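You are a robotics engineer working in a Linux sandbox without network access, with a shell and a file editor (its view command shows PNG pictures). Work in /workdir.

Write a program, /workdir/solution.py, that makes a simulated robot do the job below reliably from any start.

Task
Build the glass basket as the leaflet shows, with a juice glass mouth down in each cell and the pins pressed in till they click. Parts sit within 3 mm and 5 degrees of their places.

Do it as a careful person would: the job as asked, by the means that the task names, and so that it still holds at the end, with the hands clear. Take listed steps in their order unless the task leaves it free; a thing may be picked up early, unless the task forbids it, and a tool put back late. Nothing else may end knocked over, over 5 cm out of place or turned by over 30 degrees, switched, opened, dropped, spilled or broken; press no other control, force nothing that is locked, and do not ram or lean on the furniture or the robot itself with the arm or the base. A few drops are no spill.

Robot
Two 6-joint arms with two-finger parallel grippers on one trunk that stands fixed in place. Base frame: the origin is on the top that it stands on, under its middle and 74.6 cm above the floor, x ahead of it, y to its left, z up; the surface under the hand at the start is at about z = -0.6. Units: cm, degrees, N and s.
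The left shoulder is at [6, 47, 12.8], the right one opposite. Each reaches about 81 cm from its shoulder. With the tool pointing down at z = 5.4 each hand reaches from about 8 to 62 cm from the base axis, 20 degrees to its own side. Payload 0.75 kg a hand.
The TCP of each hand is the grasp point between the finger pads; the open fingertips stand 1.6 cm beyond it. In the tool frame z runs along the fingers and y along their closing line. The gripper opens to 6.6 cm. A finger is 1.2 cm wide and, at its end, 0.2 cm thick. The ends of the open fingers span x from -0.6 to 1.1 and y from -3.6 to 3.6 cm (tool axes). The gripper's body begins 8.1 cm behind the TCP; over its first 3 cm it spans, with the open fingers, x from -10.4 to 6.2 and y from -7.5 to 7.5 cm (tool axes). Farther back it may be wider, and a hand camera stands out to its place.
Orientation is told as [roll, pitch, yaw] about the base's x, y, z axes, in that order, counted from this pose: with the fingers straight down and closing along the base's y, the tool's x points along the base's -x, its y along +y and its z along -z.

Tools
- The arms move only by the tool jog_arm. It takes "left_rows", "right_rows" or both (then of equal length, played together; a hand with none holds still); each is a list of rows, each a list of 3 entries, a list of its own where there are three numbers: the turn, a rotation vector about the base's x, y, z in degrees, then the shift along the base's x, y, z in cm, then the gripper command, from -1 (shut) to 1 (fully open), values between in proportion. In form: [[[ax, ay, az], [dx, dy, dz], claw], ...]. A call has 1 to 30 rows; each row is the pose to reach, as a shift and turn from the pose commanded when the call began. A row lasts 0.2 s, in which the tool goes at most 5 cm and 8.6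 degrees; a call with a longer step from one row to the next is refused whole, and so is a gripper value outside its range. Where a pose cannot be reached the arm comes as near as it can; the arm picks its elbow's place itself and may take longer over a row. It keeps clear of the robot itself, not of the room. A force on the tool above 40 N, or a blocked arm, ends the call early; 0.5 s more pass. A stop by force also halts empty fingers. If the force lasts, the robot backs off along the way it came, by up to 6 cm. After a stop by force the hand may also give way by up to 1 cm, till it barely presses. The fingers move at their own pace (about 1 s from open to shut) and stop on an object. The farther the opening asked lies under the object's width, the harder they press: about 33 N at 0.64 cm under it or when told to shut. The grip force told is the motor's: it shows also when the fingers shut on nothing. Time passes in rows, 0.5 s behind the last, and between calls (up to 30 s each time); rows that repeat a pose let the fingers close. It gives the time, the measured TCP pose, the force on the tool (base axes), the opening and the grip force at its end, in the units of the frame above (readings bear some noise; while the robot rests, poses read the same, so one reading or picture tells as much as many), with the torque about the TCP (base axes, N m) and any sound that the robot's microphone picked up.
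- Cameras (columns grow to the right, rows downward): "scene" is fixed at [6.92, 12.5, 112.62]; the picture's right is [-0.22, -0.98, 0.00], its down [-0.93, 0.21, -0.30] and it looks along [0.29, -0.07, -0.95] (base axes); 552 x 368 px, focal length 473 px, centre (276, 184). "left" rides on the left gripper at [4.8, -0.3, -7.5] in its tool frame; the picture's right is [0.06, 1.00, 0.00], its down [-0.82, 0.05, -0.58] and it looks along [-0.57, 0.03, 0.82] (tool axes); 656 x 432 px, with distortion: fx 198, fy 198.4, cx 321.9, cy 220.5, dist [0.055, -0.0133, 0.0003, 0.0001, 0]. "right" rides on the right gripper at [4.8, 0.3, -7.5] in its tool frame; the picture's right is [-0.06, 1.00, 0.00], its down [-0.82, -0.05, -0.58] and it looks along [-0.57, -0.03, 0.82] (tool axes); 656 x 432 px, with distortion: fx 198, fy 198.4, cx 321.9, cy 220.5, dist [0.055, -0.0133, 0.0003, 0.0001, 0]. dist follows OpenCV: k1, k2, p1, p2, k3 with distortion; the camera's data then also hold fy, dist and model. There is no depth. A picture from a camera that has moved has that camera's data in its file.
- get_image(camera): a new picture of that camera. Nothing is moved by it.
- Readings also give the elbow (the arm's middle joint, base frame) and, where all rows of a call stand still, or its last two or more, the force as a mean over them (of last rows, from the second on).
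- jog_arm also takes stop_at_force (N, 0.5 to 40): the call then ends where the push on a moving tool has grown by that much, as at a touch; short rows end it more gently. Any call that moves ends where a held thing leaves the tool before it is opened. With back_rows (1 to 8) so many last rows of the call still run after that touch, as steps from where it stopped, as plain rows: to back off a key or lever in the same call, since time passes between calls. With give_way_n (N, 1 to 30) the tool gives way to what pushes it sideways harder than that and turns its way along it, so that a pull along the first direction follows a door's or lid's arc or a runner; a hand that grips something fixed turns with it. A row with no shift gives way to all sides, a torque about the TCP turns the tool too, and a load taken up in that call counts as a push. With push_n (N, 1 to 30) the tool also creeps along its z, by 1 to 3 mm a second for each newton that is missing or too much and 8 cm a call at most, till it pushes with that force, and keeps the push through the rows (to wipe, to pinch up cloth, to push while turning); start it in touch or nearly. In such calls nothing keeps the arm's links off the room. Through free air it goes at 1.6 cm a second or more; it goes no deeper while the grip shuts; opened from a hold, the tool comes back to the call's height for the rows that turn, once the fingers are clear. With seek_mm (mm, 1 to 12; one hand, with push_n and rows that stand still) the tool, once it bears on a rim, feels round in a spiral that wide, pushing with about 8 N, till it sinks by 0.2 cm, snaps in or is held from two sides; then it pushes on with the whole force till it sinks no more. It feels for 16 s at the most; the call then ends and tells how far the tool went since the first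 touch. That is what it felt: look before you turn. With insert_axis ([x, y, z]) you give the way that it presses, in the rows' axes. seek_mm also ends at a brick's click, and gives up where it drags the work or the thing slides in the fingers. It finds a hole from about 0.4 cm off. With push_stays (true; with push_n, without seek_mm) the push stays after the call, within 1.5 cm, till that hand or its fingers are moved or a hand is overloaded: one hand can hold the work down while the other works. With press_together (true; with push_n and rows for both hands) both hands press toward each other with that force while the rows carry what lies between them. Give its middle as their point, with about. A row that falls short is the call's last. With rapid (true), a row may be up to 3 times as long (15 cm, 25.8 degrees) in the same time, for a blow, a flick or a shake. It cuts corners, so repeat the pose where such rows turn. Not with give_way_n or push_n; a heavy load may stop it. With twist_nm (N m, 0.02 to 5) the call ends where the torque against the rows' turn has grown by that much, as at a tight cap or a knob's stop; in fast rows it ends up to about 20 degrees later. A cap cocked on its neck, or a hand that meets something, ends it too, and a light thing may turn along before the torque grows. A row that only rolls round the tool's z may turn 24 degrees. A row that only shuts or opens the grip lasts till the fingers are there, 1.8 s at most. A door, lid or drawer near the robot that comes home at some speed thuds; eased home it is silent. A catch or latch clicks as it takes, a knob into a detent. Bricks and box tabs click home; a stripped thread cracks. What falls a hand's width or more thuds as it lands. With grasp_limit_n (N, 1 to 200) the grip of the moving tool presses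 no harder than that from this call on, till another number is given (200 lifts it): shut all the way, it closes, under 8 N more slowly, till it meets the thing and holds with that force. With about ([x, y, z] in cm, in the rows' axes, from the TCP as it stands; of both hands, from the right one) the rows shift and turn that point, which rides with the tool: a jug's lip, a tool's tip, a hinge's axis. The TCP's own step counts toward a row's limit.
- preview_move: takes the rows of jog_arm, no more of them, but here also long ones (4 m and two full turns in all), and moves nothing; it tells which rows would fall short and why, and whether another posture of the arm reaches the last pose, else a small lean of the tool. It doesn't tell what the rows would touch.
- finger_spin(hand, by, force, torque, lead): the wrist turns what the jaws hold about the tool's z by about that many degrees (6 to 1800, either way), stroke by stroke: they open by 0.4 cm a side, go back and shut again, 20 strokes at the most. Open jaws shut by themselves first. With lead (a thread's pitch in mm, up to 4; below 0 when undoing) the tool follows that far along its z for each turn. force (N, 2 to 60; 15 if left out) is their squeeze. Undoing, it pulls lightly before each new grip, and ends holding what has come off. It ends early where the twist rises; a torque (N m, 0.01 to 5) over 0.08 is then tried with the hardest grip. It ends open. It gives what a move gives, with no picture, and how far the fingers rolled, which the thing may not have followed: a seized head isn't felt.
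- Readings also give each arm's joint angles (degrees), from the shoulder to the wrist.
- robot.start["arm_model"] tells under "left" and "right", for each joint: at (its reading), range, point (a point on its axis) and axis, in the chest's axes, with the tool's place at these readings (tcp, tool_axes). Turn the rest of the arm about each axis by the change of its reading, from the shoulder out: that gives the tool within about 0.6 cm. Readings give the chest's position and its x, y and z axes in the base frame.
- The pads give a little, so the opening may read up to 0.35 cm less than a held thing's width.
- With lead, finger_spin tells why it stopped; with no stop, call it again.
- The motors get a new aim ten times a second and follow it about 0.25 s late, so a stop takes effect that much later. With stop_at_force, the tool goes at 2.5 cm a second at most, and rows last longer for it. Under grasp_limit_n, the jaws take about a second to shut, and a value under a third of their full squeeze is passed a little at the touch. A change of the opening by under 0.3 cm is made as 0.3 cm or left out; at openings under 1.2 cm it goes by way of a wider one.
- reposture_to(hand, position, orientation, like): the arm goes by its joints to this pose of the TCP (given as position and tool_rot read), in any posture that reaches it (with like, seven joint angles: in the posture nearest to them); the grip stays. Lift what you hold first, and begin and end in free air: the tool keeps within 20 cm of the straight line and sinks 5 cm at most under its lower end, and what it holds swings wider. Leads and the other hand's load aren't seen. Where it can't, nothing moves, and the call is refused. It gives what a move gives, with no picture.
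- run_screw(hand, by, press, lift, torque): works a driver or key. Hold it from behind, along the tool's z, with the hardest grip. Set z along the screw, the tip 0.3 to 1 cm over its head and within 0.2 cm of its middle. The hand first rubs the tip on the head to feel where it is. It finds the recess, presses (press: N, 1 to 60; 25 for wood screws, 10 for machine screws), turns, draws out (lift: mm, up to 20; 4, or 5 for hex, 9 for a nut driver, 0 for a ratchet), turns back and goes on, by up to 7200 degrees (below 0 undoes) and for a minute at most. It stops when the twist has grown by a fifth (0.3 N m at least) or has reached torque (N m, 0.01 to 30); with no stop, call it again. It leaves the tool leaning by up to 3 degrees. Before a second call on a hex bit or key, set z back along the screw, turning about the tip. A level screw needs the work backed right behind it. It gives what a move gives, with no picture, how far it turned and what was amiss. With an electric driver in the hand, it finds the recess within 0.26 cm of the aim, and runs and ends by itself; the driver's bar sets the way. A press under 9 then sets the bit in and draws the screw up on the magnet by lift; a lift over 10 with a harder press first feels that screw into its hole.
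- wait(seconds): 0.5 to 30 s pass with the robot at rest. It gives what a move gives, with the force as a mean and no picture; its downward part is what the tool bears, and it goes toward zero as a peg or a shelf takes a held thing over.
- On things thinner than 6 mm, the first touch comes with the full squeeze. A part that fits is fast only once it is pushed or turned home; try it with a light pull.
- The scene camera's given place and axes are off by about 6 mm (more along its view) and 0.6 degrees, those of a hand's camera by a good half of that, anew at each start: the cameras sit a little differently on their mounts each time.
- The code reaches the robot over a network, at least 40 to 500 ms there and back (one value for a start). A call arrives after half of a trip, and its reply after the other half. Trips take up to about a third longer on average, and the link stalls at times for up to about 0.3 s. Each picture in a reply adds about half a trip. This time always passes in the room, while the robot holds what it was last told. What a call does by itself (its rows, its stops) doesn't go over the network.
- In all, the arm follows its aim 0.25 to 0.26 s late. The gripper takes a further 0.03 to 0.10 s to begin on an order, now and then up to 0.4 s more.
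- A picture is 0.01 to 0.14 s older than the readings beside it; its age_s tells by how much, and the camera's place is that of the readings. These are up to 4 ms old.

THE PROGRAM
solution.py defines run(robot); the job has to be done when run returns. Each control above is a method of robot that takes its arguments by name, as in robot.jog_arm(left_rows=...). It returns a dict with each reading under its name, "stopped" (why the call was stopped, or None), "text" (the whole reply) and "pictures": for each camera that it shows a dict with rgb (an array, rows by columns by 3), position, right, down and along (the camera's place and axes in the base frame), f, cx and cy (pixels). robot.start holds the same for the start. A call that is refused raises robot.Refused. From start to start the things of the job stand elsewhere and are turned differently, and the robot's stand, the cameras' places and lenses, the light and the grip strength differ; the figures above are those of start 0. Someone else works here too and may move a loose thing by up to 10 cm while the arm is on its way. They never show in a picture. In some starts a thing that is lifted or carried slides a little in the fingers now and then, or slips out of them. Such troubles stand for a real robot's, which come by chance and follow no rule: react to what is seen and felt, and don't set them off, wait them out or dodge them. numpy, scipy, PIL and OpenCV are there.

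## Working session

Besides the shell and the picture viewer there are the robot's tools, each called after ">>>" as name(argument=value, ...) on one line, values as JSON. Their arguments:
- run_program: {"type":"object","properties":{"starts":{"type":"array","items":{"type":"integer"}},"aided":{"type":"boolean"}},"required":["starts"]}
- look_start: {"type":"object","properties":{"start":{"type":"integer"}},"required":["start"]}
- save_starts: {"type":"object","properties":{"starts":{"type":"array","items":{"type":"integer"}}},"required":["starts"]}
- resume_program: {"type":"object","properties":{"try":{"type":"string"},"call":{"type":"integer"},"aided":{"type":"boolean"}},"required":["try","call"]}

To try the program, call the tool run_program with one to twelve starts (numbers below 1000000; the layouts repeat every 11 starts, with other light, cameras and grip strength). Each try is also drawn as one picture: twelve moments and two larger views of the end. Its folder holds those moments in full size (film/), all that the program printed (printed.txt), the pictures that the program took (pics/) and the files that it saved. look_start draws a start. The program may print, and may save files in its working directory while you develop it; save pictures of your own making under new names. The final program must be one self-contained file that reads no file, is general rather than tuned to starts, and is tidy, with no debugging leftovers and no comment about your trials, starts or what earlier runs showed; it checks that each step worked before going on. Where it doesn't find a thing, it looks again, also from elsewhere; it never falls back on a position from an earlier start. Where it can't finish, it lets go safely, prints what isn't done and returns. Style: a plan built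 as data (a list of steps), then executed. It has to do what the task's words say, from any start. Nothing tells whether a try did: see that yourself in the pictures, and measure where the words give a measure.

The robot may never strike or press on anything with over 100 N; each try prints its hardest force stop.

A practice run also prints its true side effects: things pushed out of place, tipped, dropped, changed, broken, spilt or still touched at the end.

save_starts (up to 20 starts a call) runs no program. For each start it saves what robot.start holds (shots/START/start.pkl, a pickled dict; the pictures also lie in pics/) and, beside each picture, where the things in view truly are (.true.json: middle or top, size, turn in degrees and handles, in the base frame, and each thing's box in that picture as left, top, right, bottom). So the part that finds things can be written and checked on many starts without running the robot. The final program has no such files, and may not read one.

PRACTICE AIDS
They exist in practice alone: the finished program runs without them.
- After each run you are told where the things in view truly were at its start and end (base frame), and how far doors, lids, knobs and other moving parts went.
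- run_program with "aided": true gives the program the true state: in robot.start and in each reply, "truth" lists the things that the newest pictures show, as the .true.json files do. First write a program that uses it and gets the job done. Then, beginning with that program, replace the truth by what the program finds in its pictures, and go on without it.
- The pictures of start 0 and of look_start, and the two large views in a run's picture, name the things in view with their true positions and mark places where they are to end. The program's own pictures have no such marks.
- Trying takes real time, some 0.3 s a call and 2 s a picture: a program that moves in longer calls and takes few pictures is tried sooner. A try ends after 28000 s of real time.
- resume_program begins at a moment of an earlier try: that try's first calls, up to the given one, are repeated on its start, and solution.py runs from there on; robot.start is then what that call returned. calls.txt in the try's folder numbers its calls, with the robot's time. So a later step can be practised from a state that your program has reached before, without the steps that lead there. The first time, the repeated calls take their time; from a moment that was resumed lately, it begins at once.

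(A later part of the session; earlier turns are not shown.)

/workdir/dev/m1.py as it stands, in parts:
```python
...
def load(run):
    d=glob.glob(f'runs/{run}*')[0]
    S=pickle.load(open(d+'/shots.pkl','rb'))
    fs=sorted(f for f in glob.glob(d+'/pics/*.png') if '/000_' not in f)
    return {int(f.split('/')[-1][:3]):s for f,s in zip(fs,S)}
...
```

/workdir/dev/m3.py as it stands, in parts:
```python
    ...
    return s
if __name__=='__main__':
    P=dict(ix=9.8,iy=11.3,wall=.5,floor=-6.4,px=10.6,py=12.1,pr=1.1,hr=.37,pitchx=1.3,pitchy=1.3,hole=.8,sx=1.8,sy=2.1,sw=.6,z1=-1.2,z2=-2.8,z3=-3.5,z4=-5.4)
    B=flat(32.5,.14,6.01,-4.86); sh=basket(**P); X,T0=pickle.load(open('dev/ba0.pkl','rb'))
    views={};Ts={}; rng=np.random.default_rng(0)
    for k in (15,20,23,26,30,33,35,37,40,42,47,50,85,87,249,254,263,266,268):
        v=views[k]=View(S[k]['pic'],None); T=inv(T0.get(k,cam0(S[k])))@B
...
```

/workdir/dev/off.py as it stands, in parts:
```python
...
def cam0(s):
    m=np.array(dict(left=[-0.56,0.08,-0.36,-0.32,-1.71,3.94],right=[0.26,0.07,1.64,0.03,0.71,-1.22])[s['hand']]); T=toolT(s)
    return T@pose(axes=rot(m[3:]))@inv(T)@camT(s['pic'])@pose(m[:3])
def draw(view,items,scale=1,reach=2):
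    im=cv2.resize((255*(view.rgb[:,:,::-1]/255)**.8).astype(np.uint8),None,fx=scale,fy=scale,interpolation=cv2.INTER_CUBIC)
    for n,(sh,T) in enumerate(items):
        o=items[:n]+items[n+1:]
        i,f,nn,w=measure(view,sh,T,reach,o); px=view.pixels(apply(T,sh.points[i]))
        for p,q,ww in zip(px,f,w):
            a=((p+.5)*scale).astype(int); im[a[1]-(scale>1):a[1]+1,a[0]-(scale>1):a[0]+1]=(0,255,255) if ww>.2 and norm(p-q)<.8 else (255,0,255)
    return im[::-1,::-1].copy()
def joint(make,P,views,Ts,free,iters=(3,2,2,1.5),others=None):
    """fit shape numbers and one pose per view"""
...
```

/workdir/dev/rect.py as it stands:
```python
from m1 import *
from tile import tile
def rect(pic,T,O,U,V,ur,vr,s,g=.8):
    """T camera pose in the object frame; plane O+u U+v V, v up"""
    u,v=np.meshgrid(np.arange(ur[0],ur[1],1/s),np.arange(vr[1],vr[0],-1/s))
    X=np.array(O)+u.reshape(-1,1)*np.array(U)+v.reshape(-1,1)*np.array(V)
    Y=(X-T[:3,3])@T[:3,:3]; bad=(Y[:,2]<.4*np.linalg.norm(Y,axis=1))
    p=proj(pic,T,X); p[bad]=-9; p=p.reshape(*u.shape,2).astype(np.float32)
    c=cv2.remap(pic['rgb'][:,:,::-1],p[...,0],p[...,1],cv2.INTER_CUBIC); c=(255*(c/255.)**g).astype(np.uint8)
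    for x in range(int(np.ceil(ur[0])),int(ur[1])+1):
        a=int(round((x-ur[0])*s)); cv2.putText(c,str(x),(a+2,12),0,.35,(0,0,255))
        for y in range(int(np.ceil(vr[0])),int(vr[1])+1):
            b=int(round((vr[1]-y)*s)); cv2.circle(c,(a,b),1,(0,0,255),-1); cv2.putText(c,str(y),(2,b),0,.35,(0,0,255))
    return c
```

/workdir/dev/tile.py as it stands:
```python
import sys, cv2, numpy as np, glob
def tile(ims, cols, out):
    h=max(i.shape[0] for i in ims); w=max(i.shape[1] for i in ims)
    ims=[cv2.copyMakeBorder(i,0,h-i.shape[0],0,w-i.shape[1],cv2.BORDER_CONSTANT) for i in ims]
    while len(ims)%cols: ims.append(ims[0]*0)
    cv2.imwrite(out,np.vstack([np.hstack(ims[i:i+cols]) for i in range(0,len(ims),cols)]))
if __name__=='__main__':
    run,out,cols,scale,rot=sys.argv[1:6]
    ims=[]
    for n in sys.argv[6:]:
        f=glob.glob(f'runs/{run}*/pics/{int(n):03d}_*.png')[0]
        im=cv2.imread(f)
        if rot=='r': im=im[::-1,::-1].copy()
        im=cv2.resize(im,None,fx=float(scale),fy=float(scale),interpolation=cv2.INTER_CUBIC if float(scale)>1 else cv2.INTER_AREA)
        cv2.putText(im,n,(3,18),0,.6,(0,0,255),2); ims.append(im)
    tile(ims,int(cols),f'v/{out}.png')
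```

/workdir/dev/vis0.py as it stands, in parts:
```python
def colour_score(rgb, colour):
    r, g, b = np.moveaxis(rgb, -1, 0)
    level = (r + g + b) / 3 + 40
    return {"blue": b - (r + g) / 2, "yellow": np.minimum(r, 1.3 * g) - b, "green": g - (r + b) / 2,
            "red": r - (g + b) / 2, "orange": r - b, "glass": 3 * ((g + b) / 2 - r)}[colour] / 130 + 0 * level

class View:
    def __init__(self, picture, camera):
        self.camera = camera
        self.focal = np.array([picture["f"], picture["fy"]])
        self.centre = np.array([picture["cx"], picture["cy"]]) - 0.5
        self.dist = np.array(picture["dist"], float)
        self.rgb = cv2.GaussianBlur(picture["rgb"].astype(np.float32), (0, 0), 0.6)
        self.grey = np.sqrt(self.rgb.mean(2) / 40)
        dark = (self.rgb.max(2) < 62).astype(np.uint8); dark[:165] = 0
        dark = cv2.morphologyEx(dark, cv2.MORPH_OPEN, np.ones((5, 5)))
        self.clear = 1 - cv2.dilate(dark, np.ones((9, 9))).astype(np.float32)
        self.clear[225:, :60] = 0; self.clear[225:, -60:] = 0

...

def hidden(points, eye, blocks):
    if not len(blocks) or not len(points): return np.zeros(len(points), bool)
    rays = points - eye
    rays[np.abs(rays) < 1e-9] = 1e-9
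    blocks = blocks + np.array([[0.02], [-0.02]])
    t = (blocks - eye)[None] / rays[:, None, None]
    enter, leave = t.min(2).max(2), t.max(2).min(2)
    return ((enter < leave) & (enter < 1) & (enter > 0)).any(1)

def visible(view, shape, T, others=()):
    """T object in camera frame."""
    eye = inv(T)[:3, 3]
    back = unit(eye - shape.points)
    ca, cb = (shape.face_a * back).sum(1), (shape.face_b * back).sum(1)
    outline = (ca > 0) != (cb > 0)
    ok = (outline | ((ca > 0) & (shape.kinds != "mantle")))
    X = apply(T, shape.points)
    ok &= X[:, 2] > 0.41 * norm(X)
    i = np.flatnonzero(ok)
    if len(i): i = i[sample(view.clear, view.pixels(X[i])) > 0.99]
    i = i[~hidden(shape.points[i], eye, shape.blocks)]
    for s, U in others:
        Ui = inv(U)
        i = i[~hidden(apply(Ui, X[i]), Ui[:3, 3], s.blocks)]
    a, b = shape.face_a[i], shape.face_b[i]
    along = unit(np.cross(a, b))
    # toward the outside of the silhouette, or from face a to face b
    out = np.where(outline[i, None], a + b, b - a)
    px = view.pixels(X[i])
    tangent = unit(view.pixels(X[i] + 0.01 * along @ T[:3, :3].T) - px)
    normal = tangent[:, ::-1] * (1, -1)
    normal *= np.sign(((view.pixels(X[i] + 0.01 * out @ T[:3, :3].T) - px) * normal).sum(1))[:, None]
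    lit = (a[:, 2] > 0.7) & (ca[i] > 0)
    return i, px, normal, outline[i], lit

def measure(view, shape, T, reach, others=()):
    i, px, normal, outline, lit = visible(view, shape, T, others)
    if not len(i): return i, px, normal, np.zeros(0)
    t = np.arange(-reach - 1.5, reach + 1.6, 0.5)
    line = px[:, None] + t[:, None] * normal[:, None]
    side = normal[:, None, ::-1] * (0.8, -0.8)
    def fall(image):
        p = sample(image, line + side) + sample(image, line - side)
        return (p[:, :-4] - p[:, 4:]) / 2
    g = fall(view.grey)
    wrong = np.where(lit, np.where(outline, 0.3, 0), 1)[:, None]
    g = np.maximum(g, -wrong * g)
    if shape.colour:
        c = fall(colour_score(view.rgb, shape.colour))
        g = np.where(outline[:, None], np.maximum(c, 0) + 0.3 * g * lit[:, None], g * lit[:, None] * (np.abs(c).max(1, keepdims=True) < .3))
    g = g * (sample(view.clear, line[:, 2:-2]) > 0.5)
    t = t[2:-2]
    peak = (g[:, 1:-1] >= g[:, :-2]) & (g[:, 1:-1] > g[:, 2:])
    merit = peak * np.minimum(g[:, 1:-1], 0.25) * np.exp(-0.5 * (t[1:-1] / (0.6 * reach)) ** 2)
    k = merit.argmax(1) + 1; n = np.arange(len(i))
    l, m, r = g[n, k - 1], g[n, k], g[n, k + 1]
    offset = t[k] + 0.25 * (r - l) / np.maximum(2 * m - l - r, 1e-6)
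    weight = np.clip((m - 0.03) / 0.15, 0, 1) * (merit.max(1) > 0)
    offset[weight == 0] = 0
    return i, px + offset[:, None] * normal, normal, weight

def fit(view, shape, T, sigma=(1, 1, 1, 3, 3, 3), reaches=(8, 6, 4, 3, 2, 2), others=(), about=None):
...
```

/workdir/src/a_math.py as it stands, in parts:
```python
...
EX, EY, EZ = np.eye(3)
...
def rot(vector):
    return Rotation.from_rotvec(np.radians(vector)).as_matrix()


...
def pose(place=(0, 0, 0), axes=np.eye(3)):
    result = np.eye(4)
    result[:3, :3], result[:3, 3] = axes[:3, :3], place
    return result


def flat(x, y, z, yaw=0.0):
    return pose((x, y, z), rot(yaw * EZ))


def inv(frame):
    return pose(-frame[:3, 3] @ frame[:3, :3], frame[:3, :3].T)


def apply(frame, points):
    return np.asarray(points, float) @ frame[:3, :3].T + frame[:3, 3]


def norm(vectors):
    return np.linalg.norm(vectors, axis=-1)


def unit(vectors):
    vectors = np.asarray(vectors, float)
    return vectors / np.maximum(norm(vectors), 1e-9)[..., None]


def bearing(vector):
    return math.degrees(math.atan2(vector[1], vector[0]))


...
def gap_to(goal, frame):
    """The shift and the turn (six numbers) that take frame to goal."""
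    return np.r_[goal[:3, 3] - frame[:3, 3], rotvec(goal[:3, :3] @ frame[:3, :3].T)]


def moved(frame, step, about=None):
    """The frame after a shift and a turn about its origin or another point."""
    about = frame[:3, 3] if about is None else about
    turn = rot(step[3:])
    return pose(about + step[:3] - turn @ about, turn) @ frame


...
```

View /workdir/v/a.png

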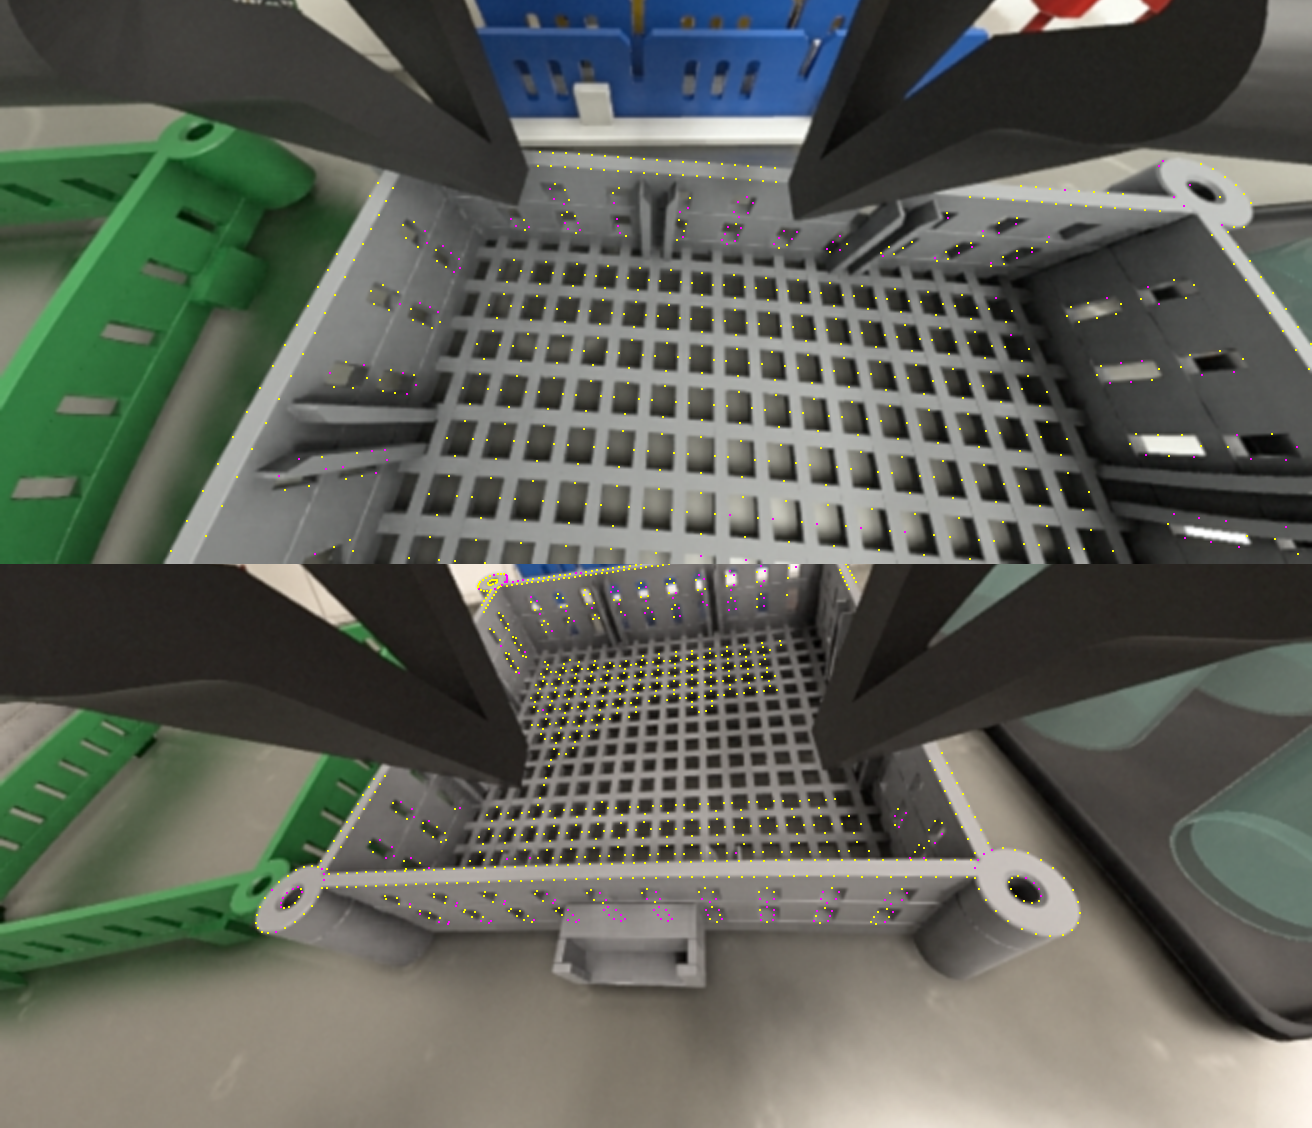

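```bash
cd /workdir; rm v/a.png; sed -i 's/for k in (15,20,23,26,30,33,35,37,40,42,47,50,85,87,249,254,263,266,268)/for k in (15,20,23,26,30,33,35,37,40,42,45,47,50,55,85,87,249,252,254,259,261,263,266,268)/; s/z3=-3.5,z4=-5.4/z3=-3.3,z4=-5.4/; s/sx=1.8,sy=2.1,sw=.6,z1=-1.2,z2=-2.8/sx=1.815,sy=2.075,sw=.5,z1=-1.15,z2=-2.7/' dev/m3.py; python3 dev/m3.py | tail -1;  python3 dev/m4.py
```

```text
{15: 0.85, 20: 0.81, 23: 0.87, 26: 0.74, 30: 0.72, 33: 0.79, 35: 0.76, 37: 0.82, 40: 0.76, 42: 0.79, 45: 0.58, 47: 0.81, 50: 0.8, 55: 0.75, 85: 0.84, 87: 0.84, 249: 0.85, 252: 0.84, 254: 0.81, 259: 0.72, 261: 0.79, 263: 0.84, 266: 0.79, 268: 0.66}
pocket wall L (array([-10.34,   2.57,  -2.78]), 0.02)
pocket front L (array([-12.44,   2.51,  -2.83]), 0.08)
pocket front R (array([-12.4 ,  -2.61,  -2.81]), 0.03)
pocket bottom front L [-12.4    2.51  -5.47] [-12.4    1.78  -5.09]
pin BL (array([ 25.57, -12.89,   0.62]), 0.13)
pin FR (array([ 20.71, -18.29,   0.74]), 0.1)
pin FL (array([ 20.29, -13.35,   0.95]), 0.02)
plate FR (array([ 20.97, -29.08, -10.92]), 0.52) BR (array([ 32.05, -27.68,  -8.3 ]), 0.04)
blue1 top left (array([17.18, 12.7 , -2.1 ]), 0.16) [16.63 12.46 -1.2 ] [17.87 -9.77 -1.2 ]
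frame BR (array([11.38, 20.21, -1.96]), 0.11) FR (array([-9.54, 16.46, -2.02]), 0.04)
```

View /workdir/v/a.png

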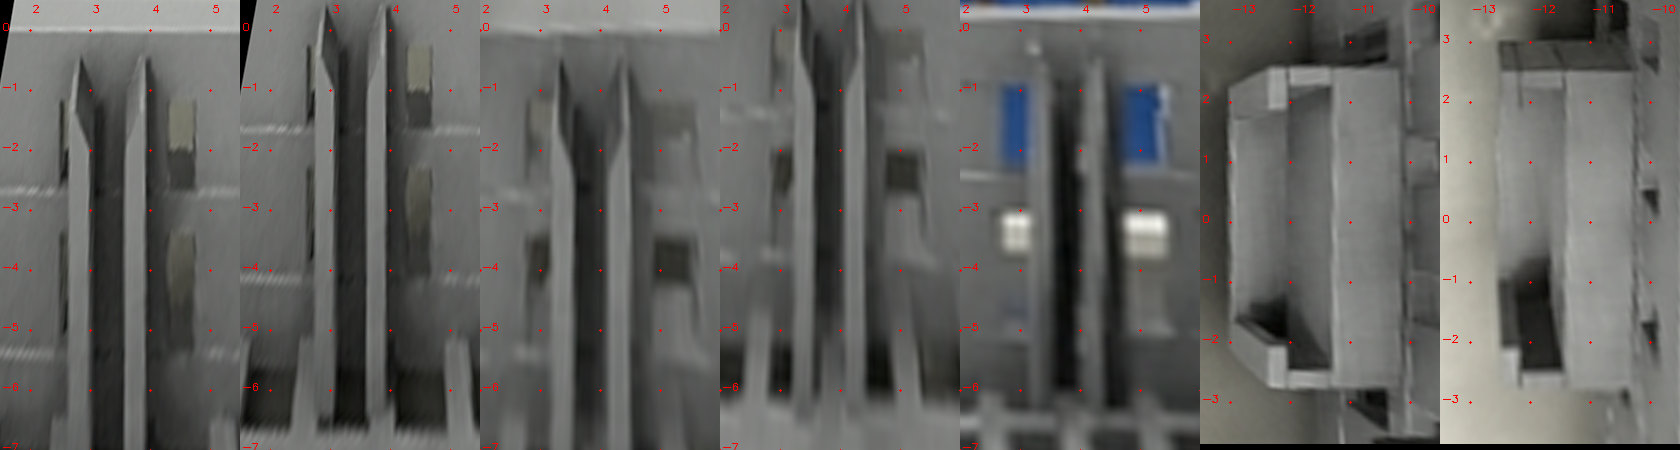

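```bash
cd /workdir
cat > dev/m4.py <<'E'
from off import *
S=load('005'); S.update({k+200:v for k,v in load('004').items()})
P,Ts=pickle.load(open('dev/ba1.pkl','rb'))
K=flat(17.3,1.3,-7,5)
R=lambda k,F,O,U,V,ur,vr,s:rect(S[k]['pic'],inv(Ts[k]@F),O,U,V,ur,vr,s)
d=np.array([11.38+9.54,20.21-16.46,0]); F=flat(.92,18.33,-2,bearing(d))@pose([0,12.1,0])
tile([R(k,K,[x,0,0],-EY,EZ,(-13,13),(-.5,6.5),34) for k,x in ((37,-.2),(40,-.2),(50,-.2),(50,5.4),(55,5.4))]+[R(15,F,[0,-11.3,0],-EX,EZ,(-13,13),(-6,1),34),R(37,F,[0,-11.8,0],-EX,EZ,(-13,13),(-6,1),34),R(23,F,[0,-11.8,0],-EX,EZ,(-13,13),(-6,1),34)],2,'v/a.png')
tile([R(k,K,[0,0,z],-EY,EX,(-15,29),(-4,12),20) for k,z in ((254,.5),(249,.5),(50,.5),(50,5.7),(55,5.7),(261,5.7),(254,3.5),(259,3.5))],2,'v/b.png')
E
python3 dev/m4.py; python3 dev/tile.py 005 c 3 1 r 63 68 71 73 75 80
```

```text
(no output)
```

View /workdir/v/a.png

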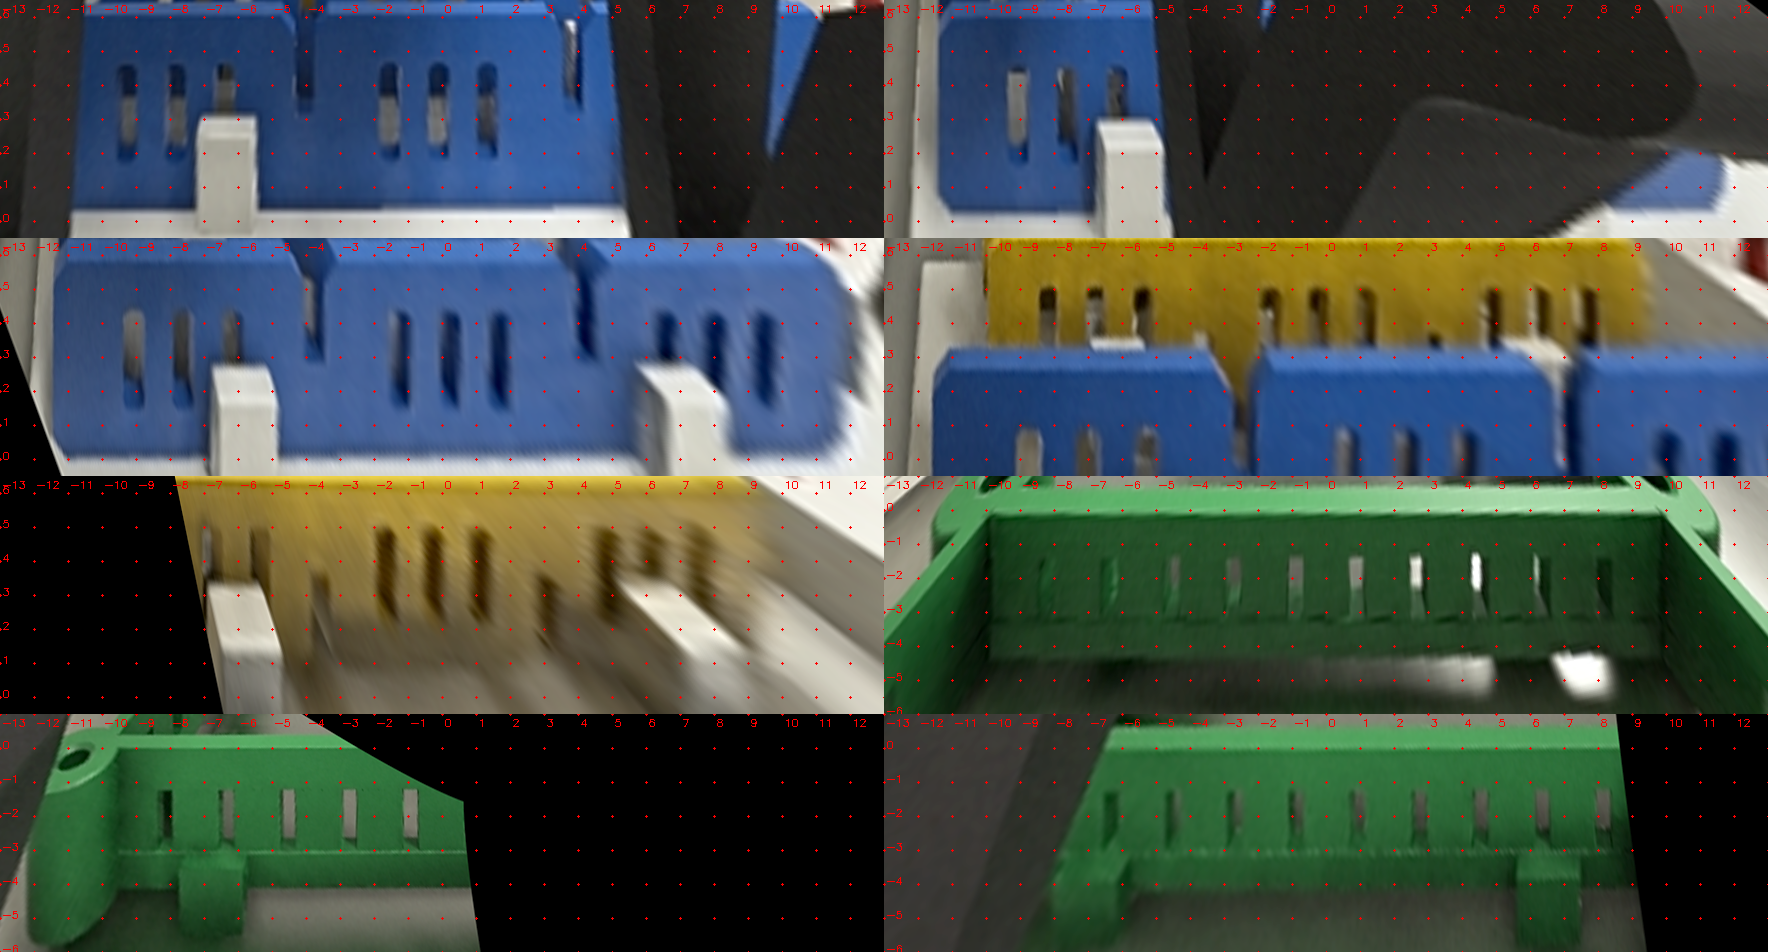

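View /workdir/v/b.png

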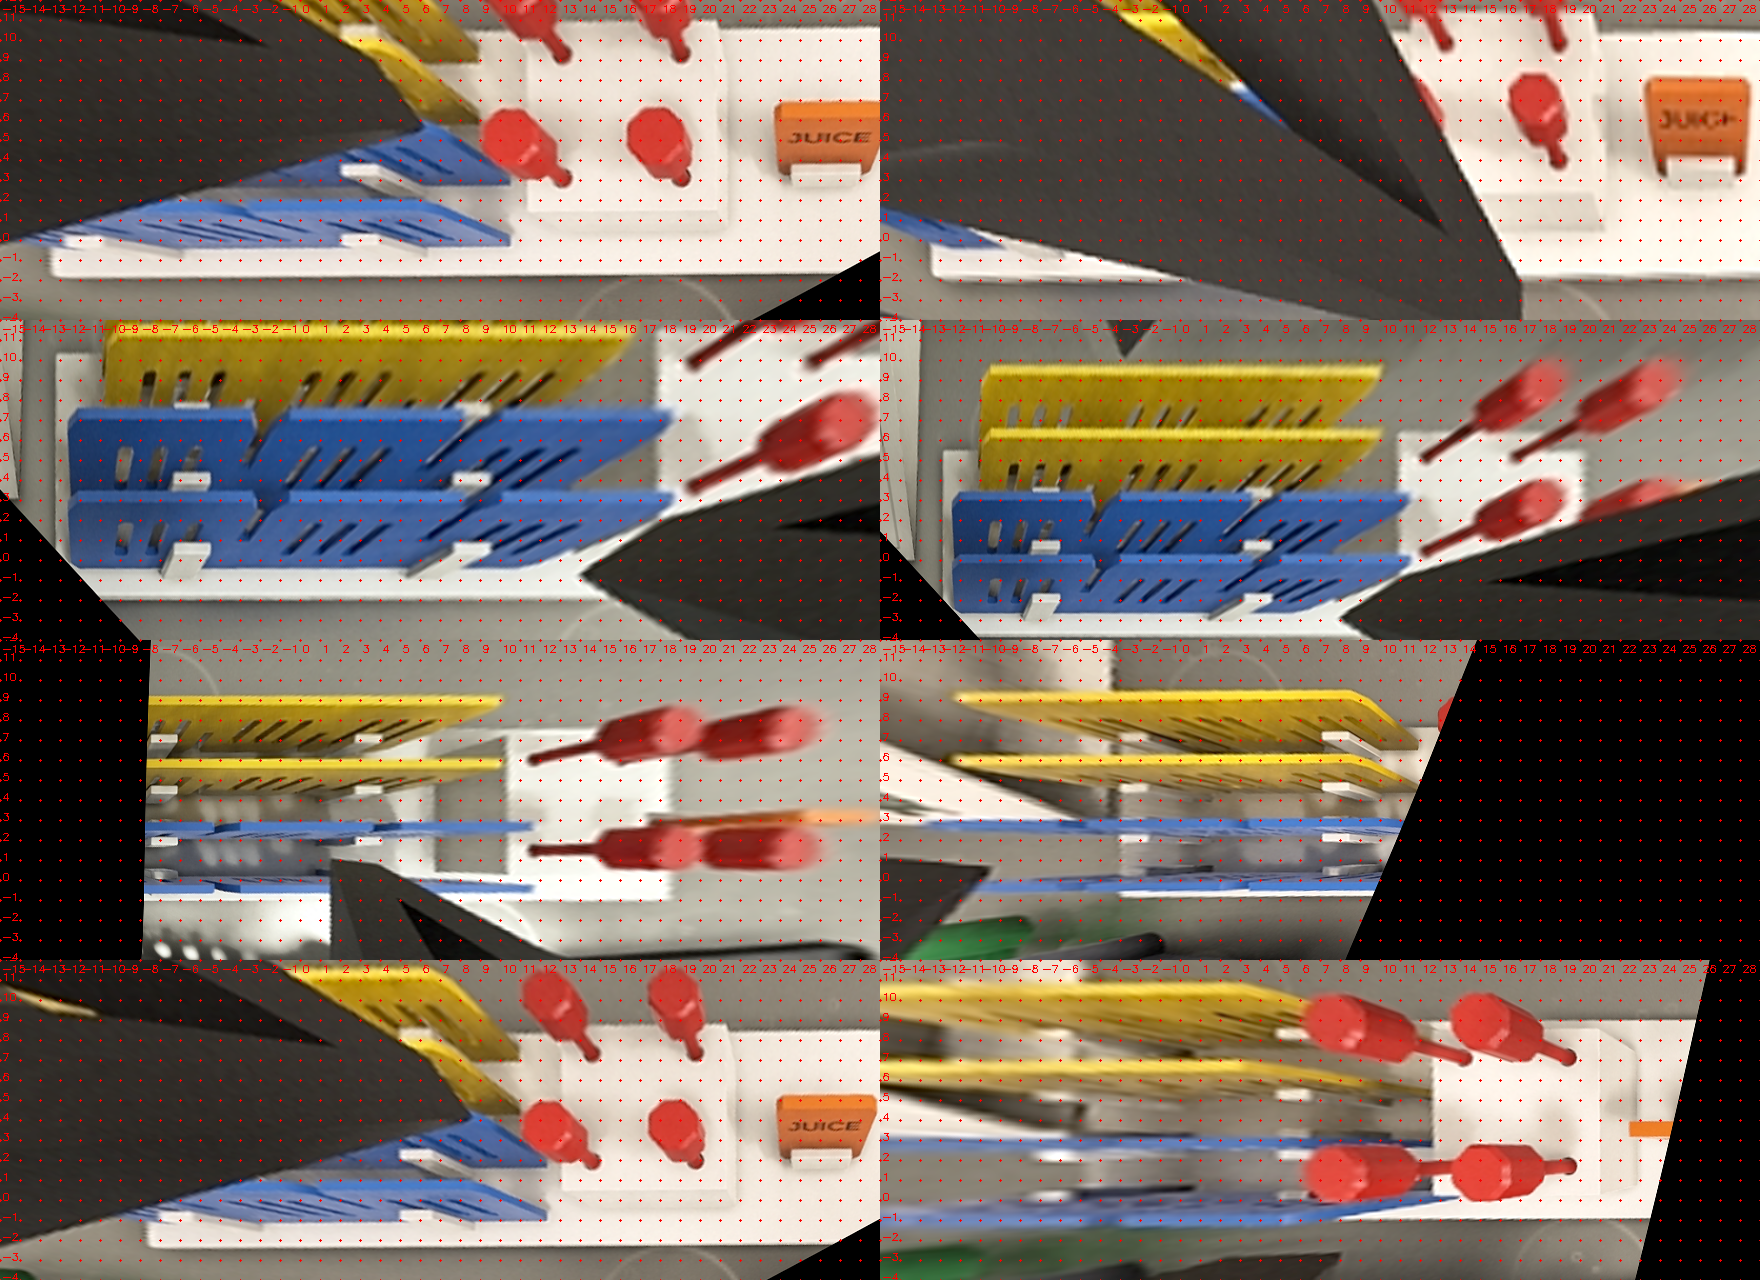

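View /workdir/v/c.png

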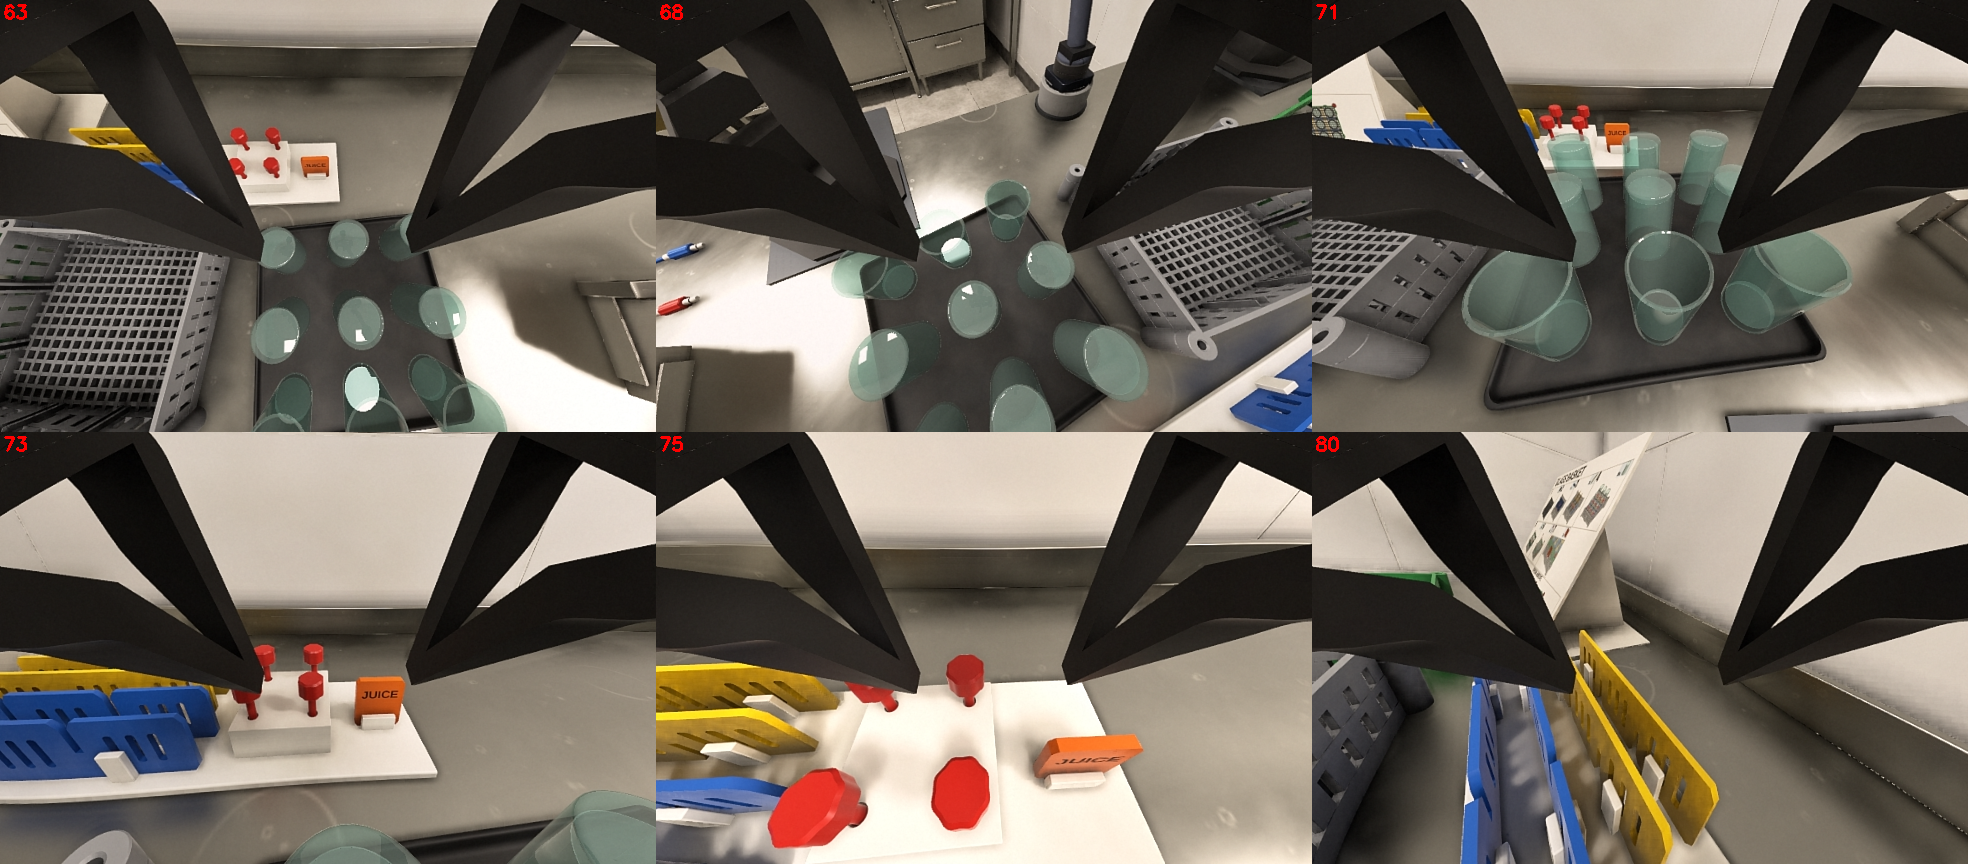

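```bash
cd /workdir; cat > src/b_shape.py <<'E'
# ---------------------------------------------------------------- shapes

CORNERS = ((1, 1), (-1, 1), (-1, -1), (1, -1))


def spokes(count):
    angles = np.arange(count) * 2 * math.pi / count
    return np.c_[np.cos(angles), np.sin(angles), np.zeros(count)]


class Shape:
    """A solid, as points on its edges (with both faces' normals) and blocks that hide."""

    def __init__(self, colour="grey"):
        self.colour = colour
        self.points, self.face_a, self.face_b = np.zeros((3, 0, 3))
        self.kinds, self.colours = np.zeros((2, 0), "U8")
        self.blocks = np.zeros((0, 4, 4))

    def add(self, other, frame=np.eye(4), edges=True):
        """Take in another shape, or only what it hides."""
        self.blocks = np.vstack([self.blocks, other.blocks @ inv(frame)])
        if edges:
            self._append(apply(frame, other.points), other.face_a @ frame[:3, :3].T,
                         other.face_b @ frame[:3, :3].T, other.kinds, other.colours)
        return self

    def _append(self, points, face_a, face_b, kinds, colours):
        self.points = np.vstack([self.points, points])
        self.face_a = np.vstack([self.face_a, face_a])
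        self.face_b = np.vstack([self.face_b, face_b])
        self.kinds = np.concatenate([self.kinds, kinds])
        self.colours = np.concatenate([self.colours, colours])

    def edge(self, start, end, face_a, face_b, kind="edge", spacing=0.5):
        count = max(1, round(norm(np.subtract(end, start)) / spacing))
        share = (np.arange(count)[:, None] + 0.5) / count
        self._append(start + share * np.subtract(end, start), [unit(face_a)] * count,
                     [unit(face_b)] * count, [kind] * count, [self.colour] * count)

    def outline(self, corners, normal, kind="edge", spacing=0.5, hole=False):
        """The edges round a flat face, or round a hole in it."""
        corners = np.array(corners, float)
        following = np.roll(corners, -1, axis=0)
        sense = np.sign(np.cross(corners, following).sum(0) @ normal) * (-1 if hole else 1)
        for start, end in zip(corners, following):
            self.edge(start, end, normal, sense * np.cross(end - start, normal), kind, spacing)

    def panel(self, middle, half_u, half_v, normal, kind="edge", spacing=0.5, hole=False):
        self.outline([middle + a * half_u + b * half_v for a, b in CORNERS], normal, kind, spacing, hole)

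    def circle(self, middle, radius, normal, kind="edge", count=16, hole=False):
        for out in spokes(count):
            point = middle + radius * out
            self.edge(point, point, normal, -out if hole else out, kind)

    def mantle(self, foot, foot_radius, height, top_radius, count=24, spacing=0.5):
        """A round upright face: only its lines on the silhouette ever show."""
        slope = (foot_radius - top_radius) / height * EZ
        half = rot(180 / count * EZ)
        for out in spokes(count):
            self.edge(foot + foot_radius * out, foot + top_radius * out + height * EZ,
                      half @ out + slope, half.T @ out + slope, "mantle", spacing)

    def block(self, corner, opposite):
        """Stored as the map onto the cube from -1 to 1, a little undersize."""
        middle, half = np.add(corner, opposite) / 2, np.abs(np.subtract(corner, opposite)) / 2 - 0.02
        self.blocks = np.vstack([self.blocks, [pose(-middle / half, np.diag(1 / half))]])

    def round_block(self, foot, radius, height):
        for half in np.array([[0.92, 0.38, 0], [0.7, 0.7, 0], [0.38, 0.92, 0]]) * radius:
            self.block(foot - half, foot + half + height * EZ)

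    def box(self, corner, opposite, spacing=0.5):
        """A block with the edges of its top and its upright edges."""
        middle, half = np.add(corner, opposite) / 2, np.abs(np.subtract(corner, opposite)) / 2
        self.block(corner, opposite)
        self.panel(middle + half * EZ, half * EX, half * EY, EZ, spacing=spacing)
        for a, b in CORNERS:
            self.edge(middle + half * (a, b, -1), middle + half * (a, b, 1), a * EX, b * EY, spacing=spacing)

    def plate(self, outline, thickness, kind="edge", spacing=0.5, hole=False):
        """Both faces of a plate that stands across x, from its (y, z) outline."""
        for side in (1, -1):
            self.outline([(side * thickness / 2, y, z) for y, z in outline], side * EX, kind, spacing, hole)


E
python3 - <<'E'
s=open('dev/vis0.py').read()
a=s.index('def hidden'); b=s.index('def visible')
s=s[:a]+'''def hidden(points, eye, blocks):
    if not len(blocks) or not len(points): return np.zeros(len(points), bool)
    start = blocks[:, :3, :3] @ eye + blocks[:, :3, 3]
    rays = ((points - eye) @ blocks[:, :3, :3].reshape(-1, 3).T).reshape(len(points), -1, 3) + 1e-9
    middle, half = -start / rays, 1 / np.abs(rays)
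    enter, leave = (middle - half).max(2), (middle + half).min(2)
    return ((enter < leave) & (enter < 1) & (enter > 0)).any(1)

'''+s[b:]
s=s.replace('''    if shape.colour:
        c = fall(colour_score(view.rgb, shape.colour))
        g = np.where(outline[:, None], np.maximum(c, 0) + 0.3 * g * lit[:, None], g * lit[:, None] * (np.abs(c).max(1, keepdims=True) < .3))
''','''    for col in set(shape.colours[i]) - {"grey"}:
        if col not in view.maps: view.maps[col] = colour_score(view.rgb, col)
        c = fall(view.maps[col]); m = shape.colours[i] == col
        g[m] = (np.maximum(c, 0) * outline[:, None] + g * lit[:, None] * np.where(outline, .5, 1)[:, None])[m]
''').replace("self.camera = camera\n","self.camera = camera; self.maps = {}\n")
s=s.replace('''    a, b = shape.face_a[i], shape.face_b[i]
''','''    a, b = shape.face_a[i], shape.face_b[i]
    swap = b[:, 2] > a[:, 2]
    a, b = np.where(swap[:, None], b, a), np.where(swap[:, None], a, b)
''').replace("(a[:, 2] > 0.7) & (ca[i] > 0)","(a[:, 2] > 0.6) & (np.where(swap, cb[i], ca[i]) > 0)").replace('"orange": r - b,','"orange": r - b, "white": rgb.min(-1),')
open('dev/vis0.py','w').write(s)
E
cat > dev/m5.py <<'E'
from off import *
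S=load('005'); S.update({k+200:v for k,v in load('004').items()})
def divider(col,L,H,t,ch,g,cell,hp,hw,hh,sw,mw,md,up):
    s=Shape(col); o=[(L-ch,0),(L,ch),(L,H-ch),(L-ch,H)]
    for c in (g,-g): o+=[(c+mw,H),(c+sw,H-md),(c+sw,H/2),(c-sw,H/2),(c-sw,H-md),(c-mw,H)]
    o+=[(-L+ch,H),(-L,H-ch),(-L,ch),(-L+ch,0)]
    s.plate([(y,z if up else H-z) for y,z in o],t)
    for c in (-cell,0,cell):
        for k in (-hp,0,hp): s.plate([(c+k+a*hw,H/2+b*hh) for a,b in CORNERS],t,'slot',.9,True)
    s.block((-t/2,-L,ch if not up else 0),(t/2,L,H-ch if up else H)); s.block((-t/2,-L+ch,0),(t/2,L-ch,H)); return s
def rack(Lb,Ly,H,t,ch,hp,hw,hh,sw,mw,md,pitch,pz,px0,px1,py0,py1,qx,qy,qp,hr,ht,hb,sr,bz,bh,tx,ty,tw,th,tt,cy,cw,cz,cx0,cx1):
    s=Shape('white')
    s.panel(np.array([(px0+px1)/2,(py0+py1)/2,pz]),(px1-px0)/2*EX,(py1-py0)/2*EY,EZ,spacing=1)
    b=divider('blue',Lb,H,t,ch,3.83,7.67,hp,hw,hh,sw,mw,md,1); y=divider('yellow',Ly,H,t,ch,3.33,6.67,hp,hw,hh,sw,mw,md,0)
    for n,d in enumerate((b,b,y,y)):
        s.add(d,pose([n*pitch,0,pz]))
        for a,c in CORNERS: s.box((n*pitch+a*cx0,c*cy-cw,pz),(n*pitch+a*cx1,c*cy+cw,cz))
    p=Shape('red'); p.circle(ht*EZ,hr-.08,EZ); p.circle(hb*EZ,hr-.08,-EZ); p.mantle((hb+.15)*EZ,hr,ht-hb-.3,hr,spacing=.3); p.mantle(bz*EZ,sr,hb-bz,sr,spacing=.3); p.round_block(hb*EZ,hr-.08,ht-hb)
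    for a,c in CORNERS: s.add(p,pose([qx+a*qp,qy+c*qp,0]))
    s.colour='grey'; s.box((qx-bh,qy-bh,pz),(qx+bh,qy+bh,bz))
    g=Shape('orange'); g.plate([(tw-.3,0),(tw,.3),(tw,th-.3),(tw-.3,th),(.3-tw,th),(-tw,th-.3),(-tw,.3),(.3-tw,0)],tt,spacing=.3); g.block((-tt/2,-tw,0),(tt/2,tw,th)); g.block((-.7,-1.5,0),(.7,1.5,1.5)); s.add(g,pose([tx,ty,pz]))
    return s
def frame(ix,iy,wall,px,py,pr,hr,H,sx,sy,sw,z1,z2,tx,ty,tw,tz0,tz1,td):
    s=Shape('green')
    s.panel(0*EZ,ix*EX,iy*EY,EZ,'rim',.4,True); s.panel(-H*EZ,ix*EX,iy*EY,-EZ,'rim',.4,True)
    for out,along,d,l,sp,tp in ((EX,EY,ix,iy,sy,ty),(-EX,EY,ix,iy,sy,ty),(EY,EX,iy,ix,sx,tx),(-EY,EX,iy,ix,sx,tx)):
        for z,n in ((0,EZ),(-H,-EZ)): s.edge(out*(d+wall)-along*(l-.3)+z*EZ,out*(d+wall)+along*(l-.3)+z*EZ,n,out,'rim',.4)
        s.block(out*d-along*(l+wall)-H*EZ,out*(d+wall)+along*(l+wall))
        for k in np.arange(10)-4.5:
            for n,dd in ((out,d+wall),(-out,d)): s.panel(out*dd+along*k*sp+(z1+z2)/2*EZ,along*sw/2,(z1-z2)/2*EZ,n,'slot',.8,True)
        for k in (-tp,tp):
            s.box(out*(d+wall)+along*(k-tw)+tz0*EZ,out*(d+wall+td)+along*(k+tw)+tz1*EZ); s.panel(out*(d+wall+td*.75)+along*k+tz1*EZ,out*td/4,along*tw,-EZ)
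    for a,b in CORNERS:
        c=np.array([a*px,b*py,0]); s.circle(c,pr,EZ,'post',24); s.circle(c-H*EZ,pr,-EZ,'post',24); s.mantle(c-H*EZ,pr,H,pr); s.circle(c,hr,EZ,'post',12,True); s.round_block(c-H*EZ,pr,H)
    return s
def many(sh,K,ks,TB,need=.55):
    views={};Ts={}; rng=np.random.default_rng(0); B=flat(32.5,.14,6.01,-4.86)
    for k in ks:
        v=views[k]=View(S[k]['pic'],None); T=TB.get(k,inv(cam0(S[k]))@B)@K
        best=fit(v,sh,T,reaches=(4,3,2,2))
        for n in range(0 if k in TB else 8):
            r=fit(v,sh,moved(T,rng.normal(size=6)*[.3,.3,.3,1,1,1],np.array([0,0,9.])),reaches=(16,12,8,6,4,3,2,2))
            if r[1]>best[1]: best=r
        Ts[k]=best[0]
    return views,Ts
if __name__=='__main__':
    _,TB=pickle.load(open('dev/ba1.pkl','rb'))
    P=dict(Lb=11.2,Ly=9.7,H=5.8,t=.4,ch=.5,hp=1.45,hw=.28,hh=1.4,sw=.28,mw=.6,md=.6,pitch=3,pz=.5,px0=-1.6,px1=10.6,py0=-29,py1=12.1,qx=4.5,qy=-17.2,qp=2.5,hr=1.05,ht=7.6,hb=6,sr=.3,bz=3.7,bh=4,tx=3.6,ty=-25.6,tw=2.2,th=5,tt=.55,cy=6.2,cw=.8,cz=2.5,cx0=.3,cx1=.7)
    K=flat(17.3,1.3,-7,5)@pose([0,.2,0])
    views,Ts=many(rack(**P),K,(20,23,37,40,50,52,55,57,59,63,73,75,78,80,82,249,254,256,259,261),TB)
    joint(rack,P,views,Ts,[n for n in P if n not in('pz',)],(4,3,3,2,2,1.5))
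    sh=rack(**P); print({k:round(float(fit(views[k],sh,Ts[k],reaches=(2,))[1]),2) for k in Ts})
    for k in (20,37,50,55,254,261): print(k,gap_to(inv(TB[k])@Ts[k],np.eye(4)))
    pickle.dump((P,Ts),open('dev/ba2.pkl','wb'))
    ims=[draw(views[k],[(sh,Ts[k])],2)[380:800,:900] for k in (73,)]
    P=dict(ix=9.8,iy=11.3,wall=.5,px=10.6,py=12.1,pr=1.1,hr=.37,H=4,sx=1.815,sy=2.075,sw=.5,z1=-1.2,z2=-3,tx=6.6,ty=7.5,tw=.9,tz0=-3.1,tz1=-5,td=.45)
    views,Ts=many(frame(**P),flat(.92,18.33,-2,10.16)@pose([0,12.1,0]),(8,10,13,15,18,23,26,30,37,40,95),TB)
    joint(frame,P,views,Ts,[n for n in P if n not in('py',)],(6,5,4,3,3,2,2,1.5))
    sh=frame(**P); print({k:round(float(fit(views[k],sh,Ts[k],reaches=(2,))[1]),2) for k in Ts})
    for k in (15,30): print(k,gap_to(inv(TB[k])@Ts[k],np.eye(4)))
    pickle.dump((P,Ts),open('dev/ba3.pkl','wb'))
    ims+=[draw(views[13],[(sh,Ts[13])],2)[440:860,100:1100]]
    tile(ims,2,'v/a.png')
E
time python3 dev/m5.py
```

```text
median miss 0.205 {'Lb': 11.416, 'Ly': 9.886, 'H': 5.704, 't': 0.429, 'ch': 0.487, 'hp': 1.425, 'hw': 0.302, 'hh': 1.423, 'sw': 0.354, 'mw': 0.586, 'md': 0.587, 'pitch': 3.054, 'pz': 0.5, 'px0': -1.629, 'px1': 10.566, 'py0': -30.496, 'py1': 12.2, 'qx': 4.563, 'qy': -17.843, 'qp': 2.601, 'hr': 1.049, 'ht': 7.434, 'hb': 6.085, 'sr': 0.324, 'bz': 3.736, 'bh': 4.068, 'tx': 3.557, 'ty': -26.687, 'tw': 2.219, 'th': 5.51, 'tt': 0.614, 'cy': 6.114, 'cw': 0.803, 'cz': 2.373, 'cx0': 0.323, 'cx1': 0.771}
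{20: 0.71, 23: 0.67, 37: 0.72, 40: 0.75, 50: 0.7, 52: 0.63, 55: 0.53, 57: 0.54, 59: 0.42, 63: 0.77, 73: 0.69, 75: 0.47, 78: 0.41, 80: 0.46, 82: 0.61, 249: 0.77, 254: 0.59, 256: 0.42, 259: 0.49, 261: 0.46}
20 [17.367  1.469 -7.184 -0.107 -0.235  5.155]
37 [17.255  1.464 -7.001  0.132 -0.109  5.358]
50 [17.2    1.338 -7.04   0.132 -0.206  5.174]
55 [16.994  1.238 -7.143 -0.143 -0.5    5.123]
254 [17.1    1.846 -6.998 -0.431 -0.1    5.196]
261 [17.001  1.836 -7.023 -0.03  -0.377  5.349]
median miss 0.109 {'ix': 9.826, 'iy': 11.323, 'wall': 0.48, 'px': 10.611, 'py': 12.1, 'pr': 1.11, 'hr': 0.372, 'H': 4.117, 'sx': 1.824, 'sy': 2.072, 'sw': 0.523, 'z1': -1.216, 'z2': -3.117, 'tx': 6.62, 'ty': 7.239, 'tw': 0.893, 'tz0': -3.018, 'tz1': -4.824, 'td': 0.492}
{8: 0.74, 10: 0.7, 13: 0.62, 15: 0.67, 18: 0.7, 23: 0.7, 26: 0.44, 30: 0.82, 37: 0.69, 40: 0.71, 95: 0.72}
15 [-1.202 30.287 -1.981  0.2   -0.009 10.226]
30 [-1.176 31.605 -2.06  -0.064 -0.12  10.188]
real	0m23.672s
user	0m31.620s
sys	0m0.668s
```

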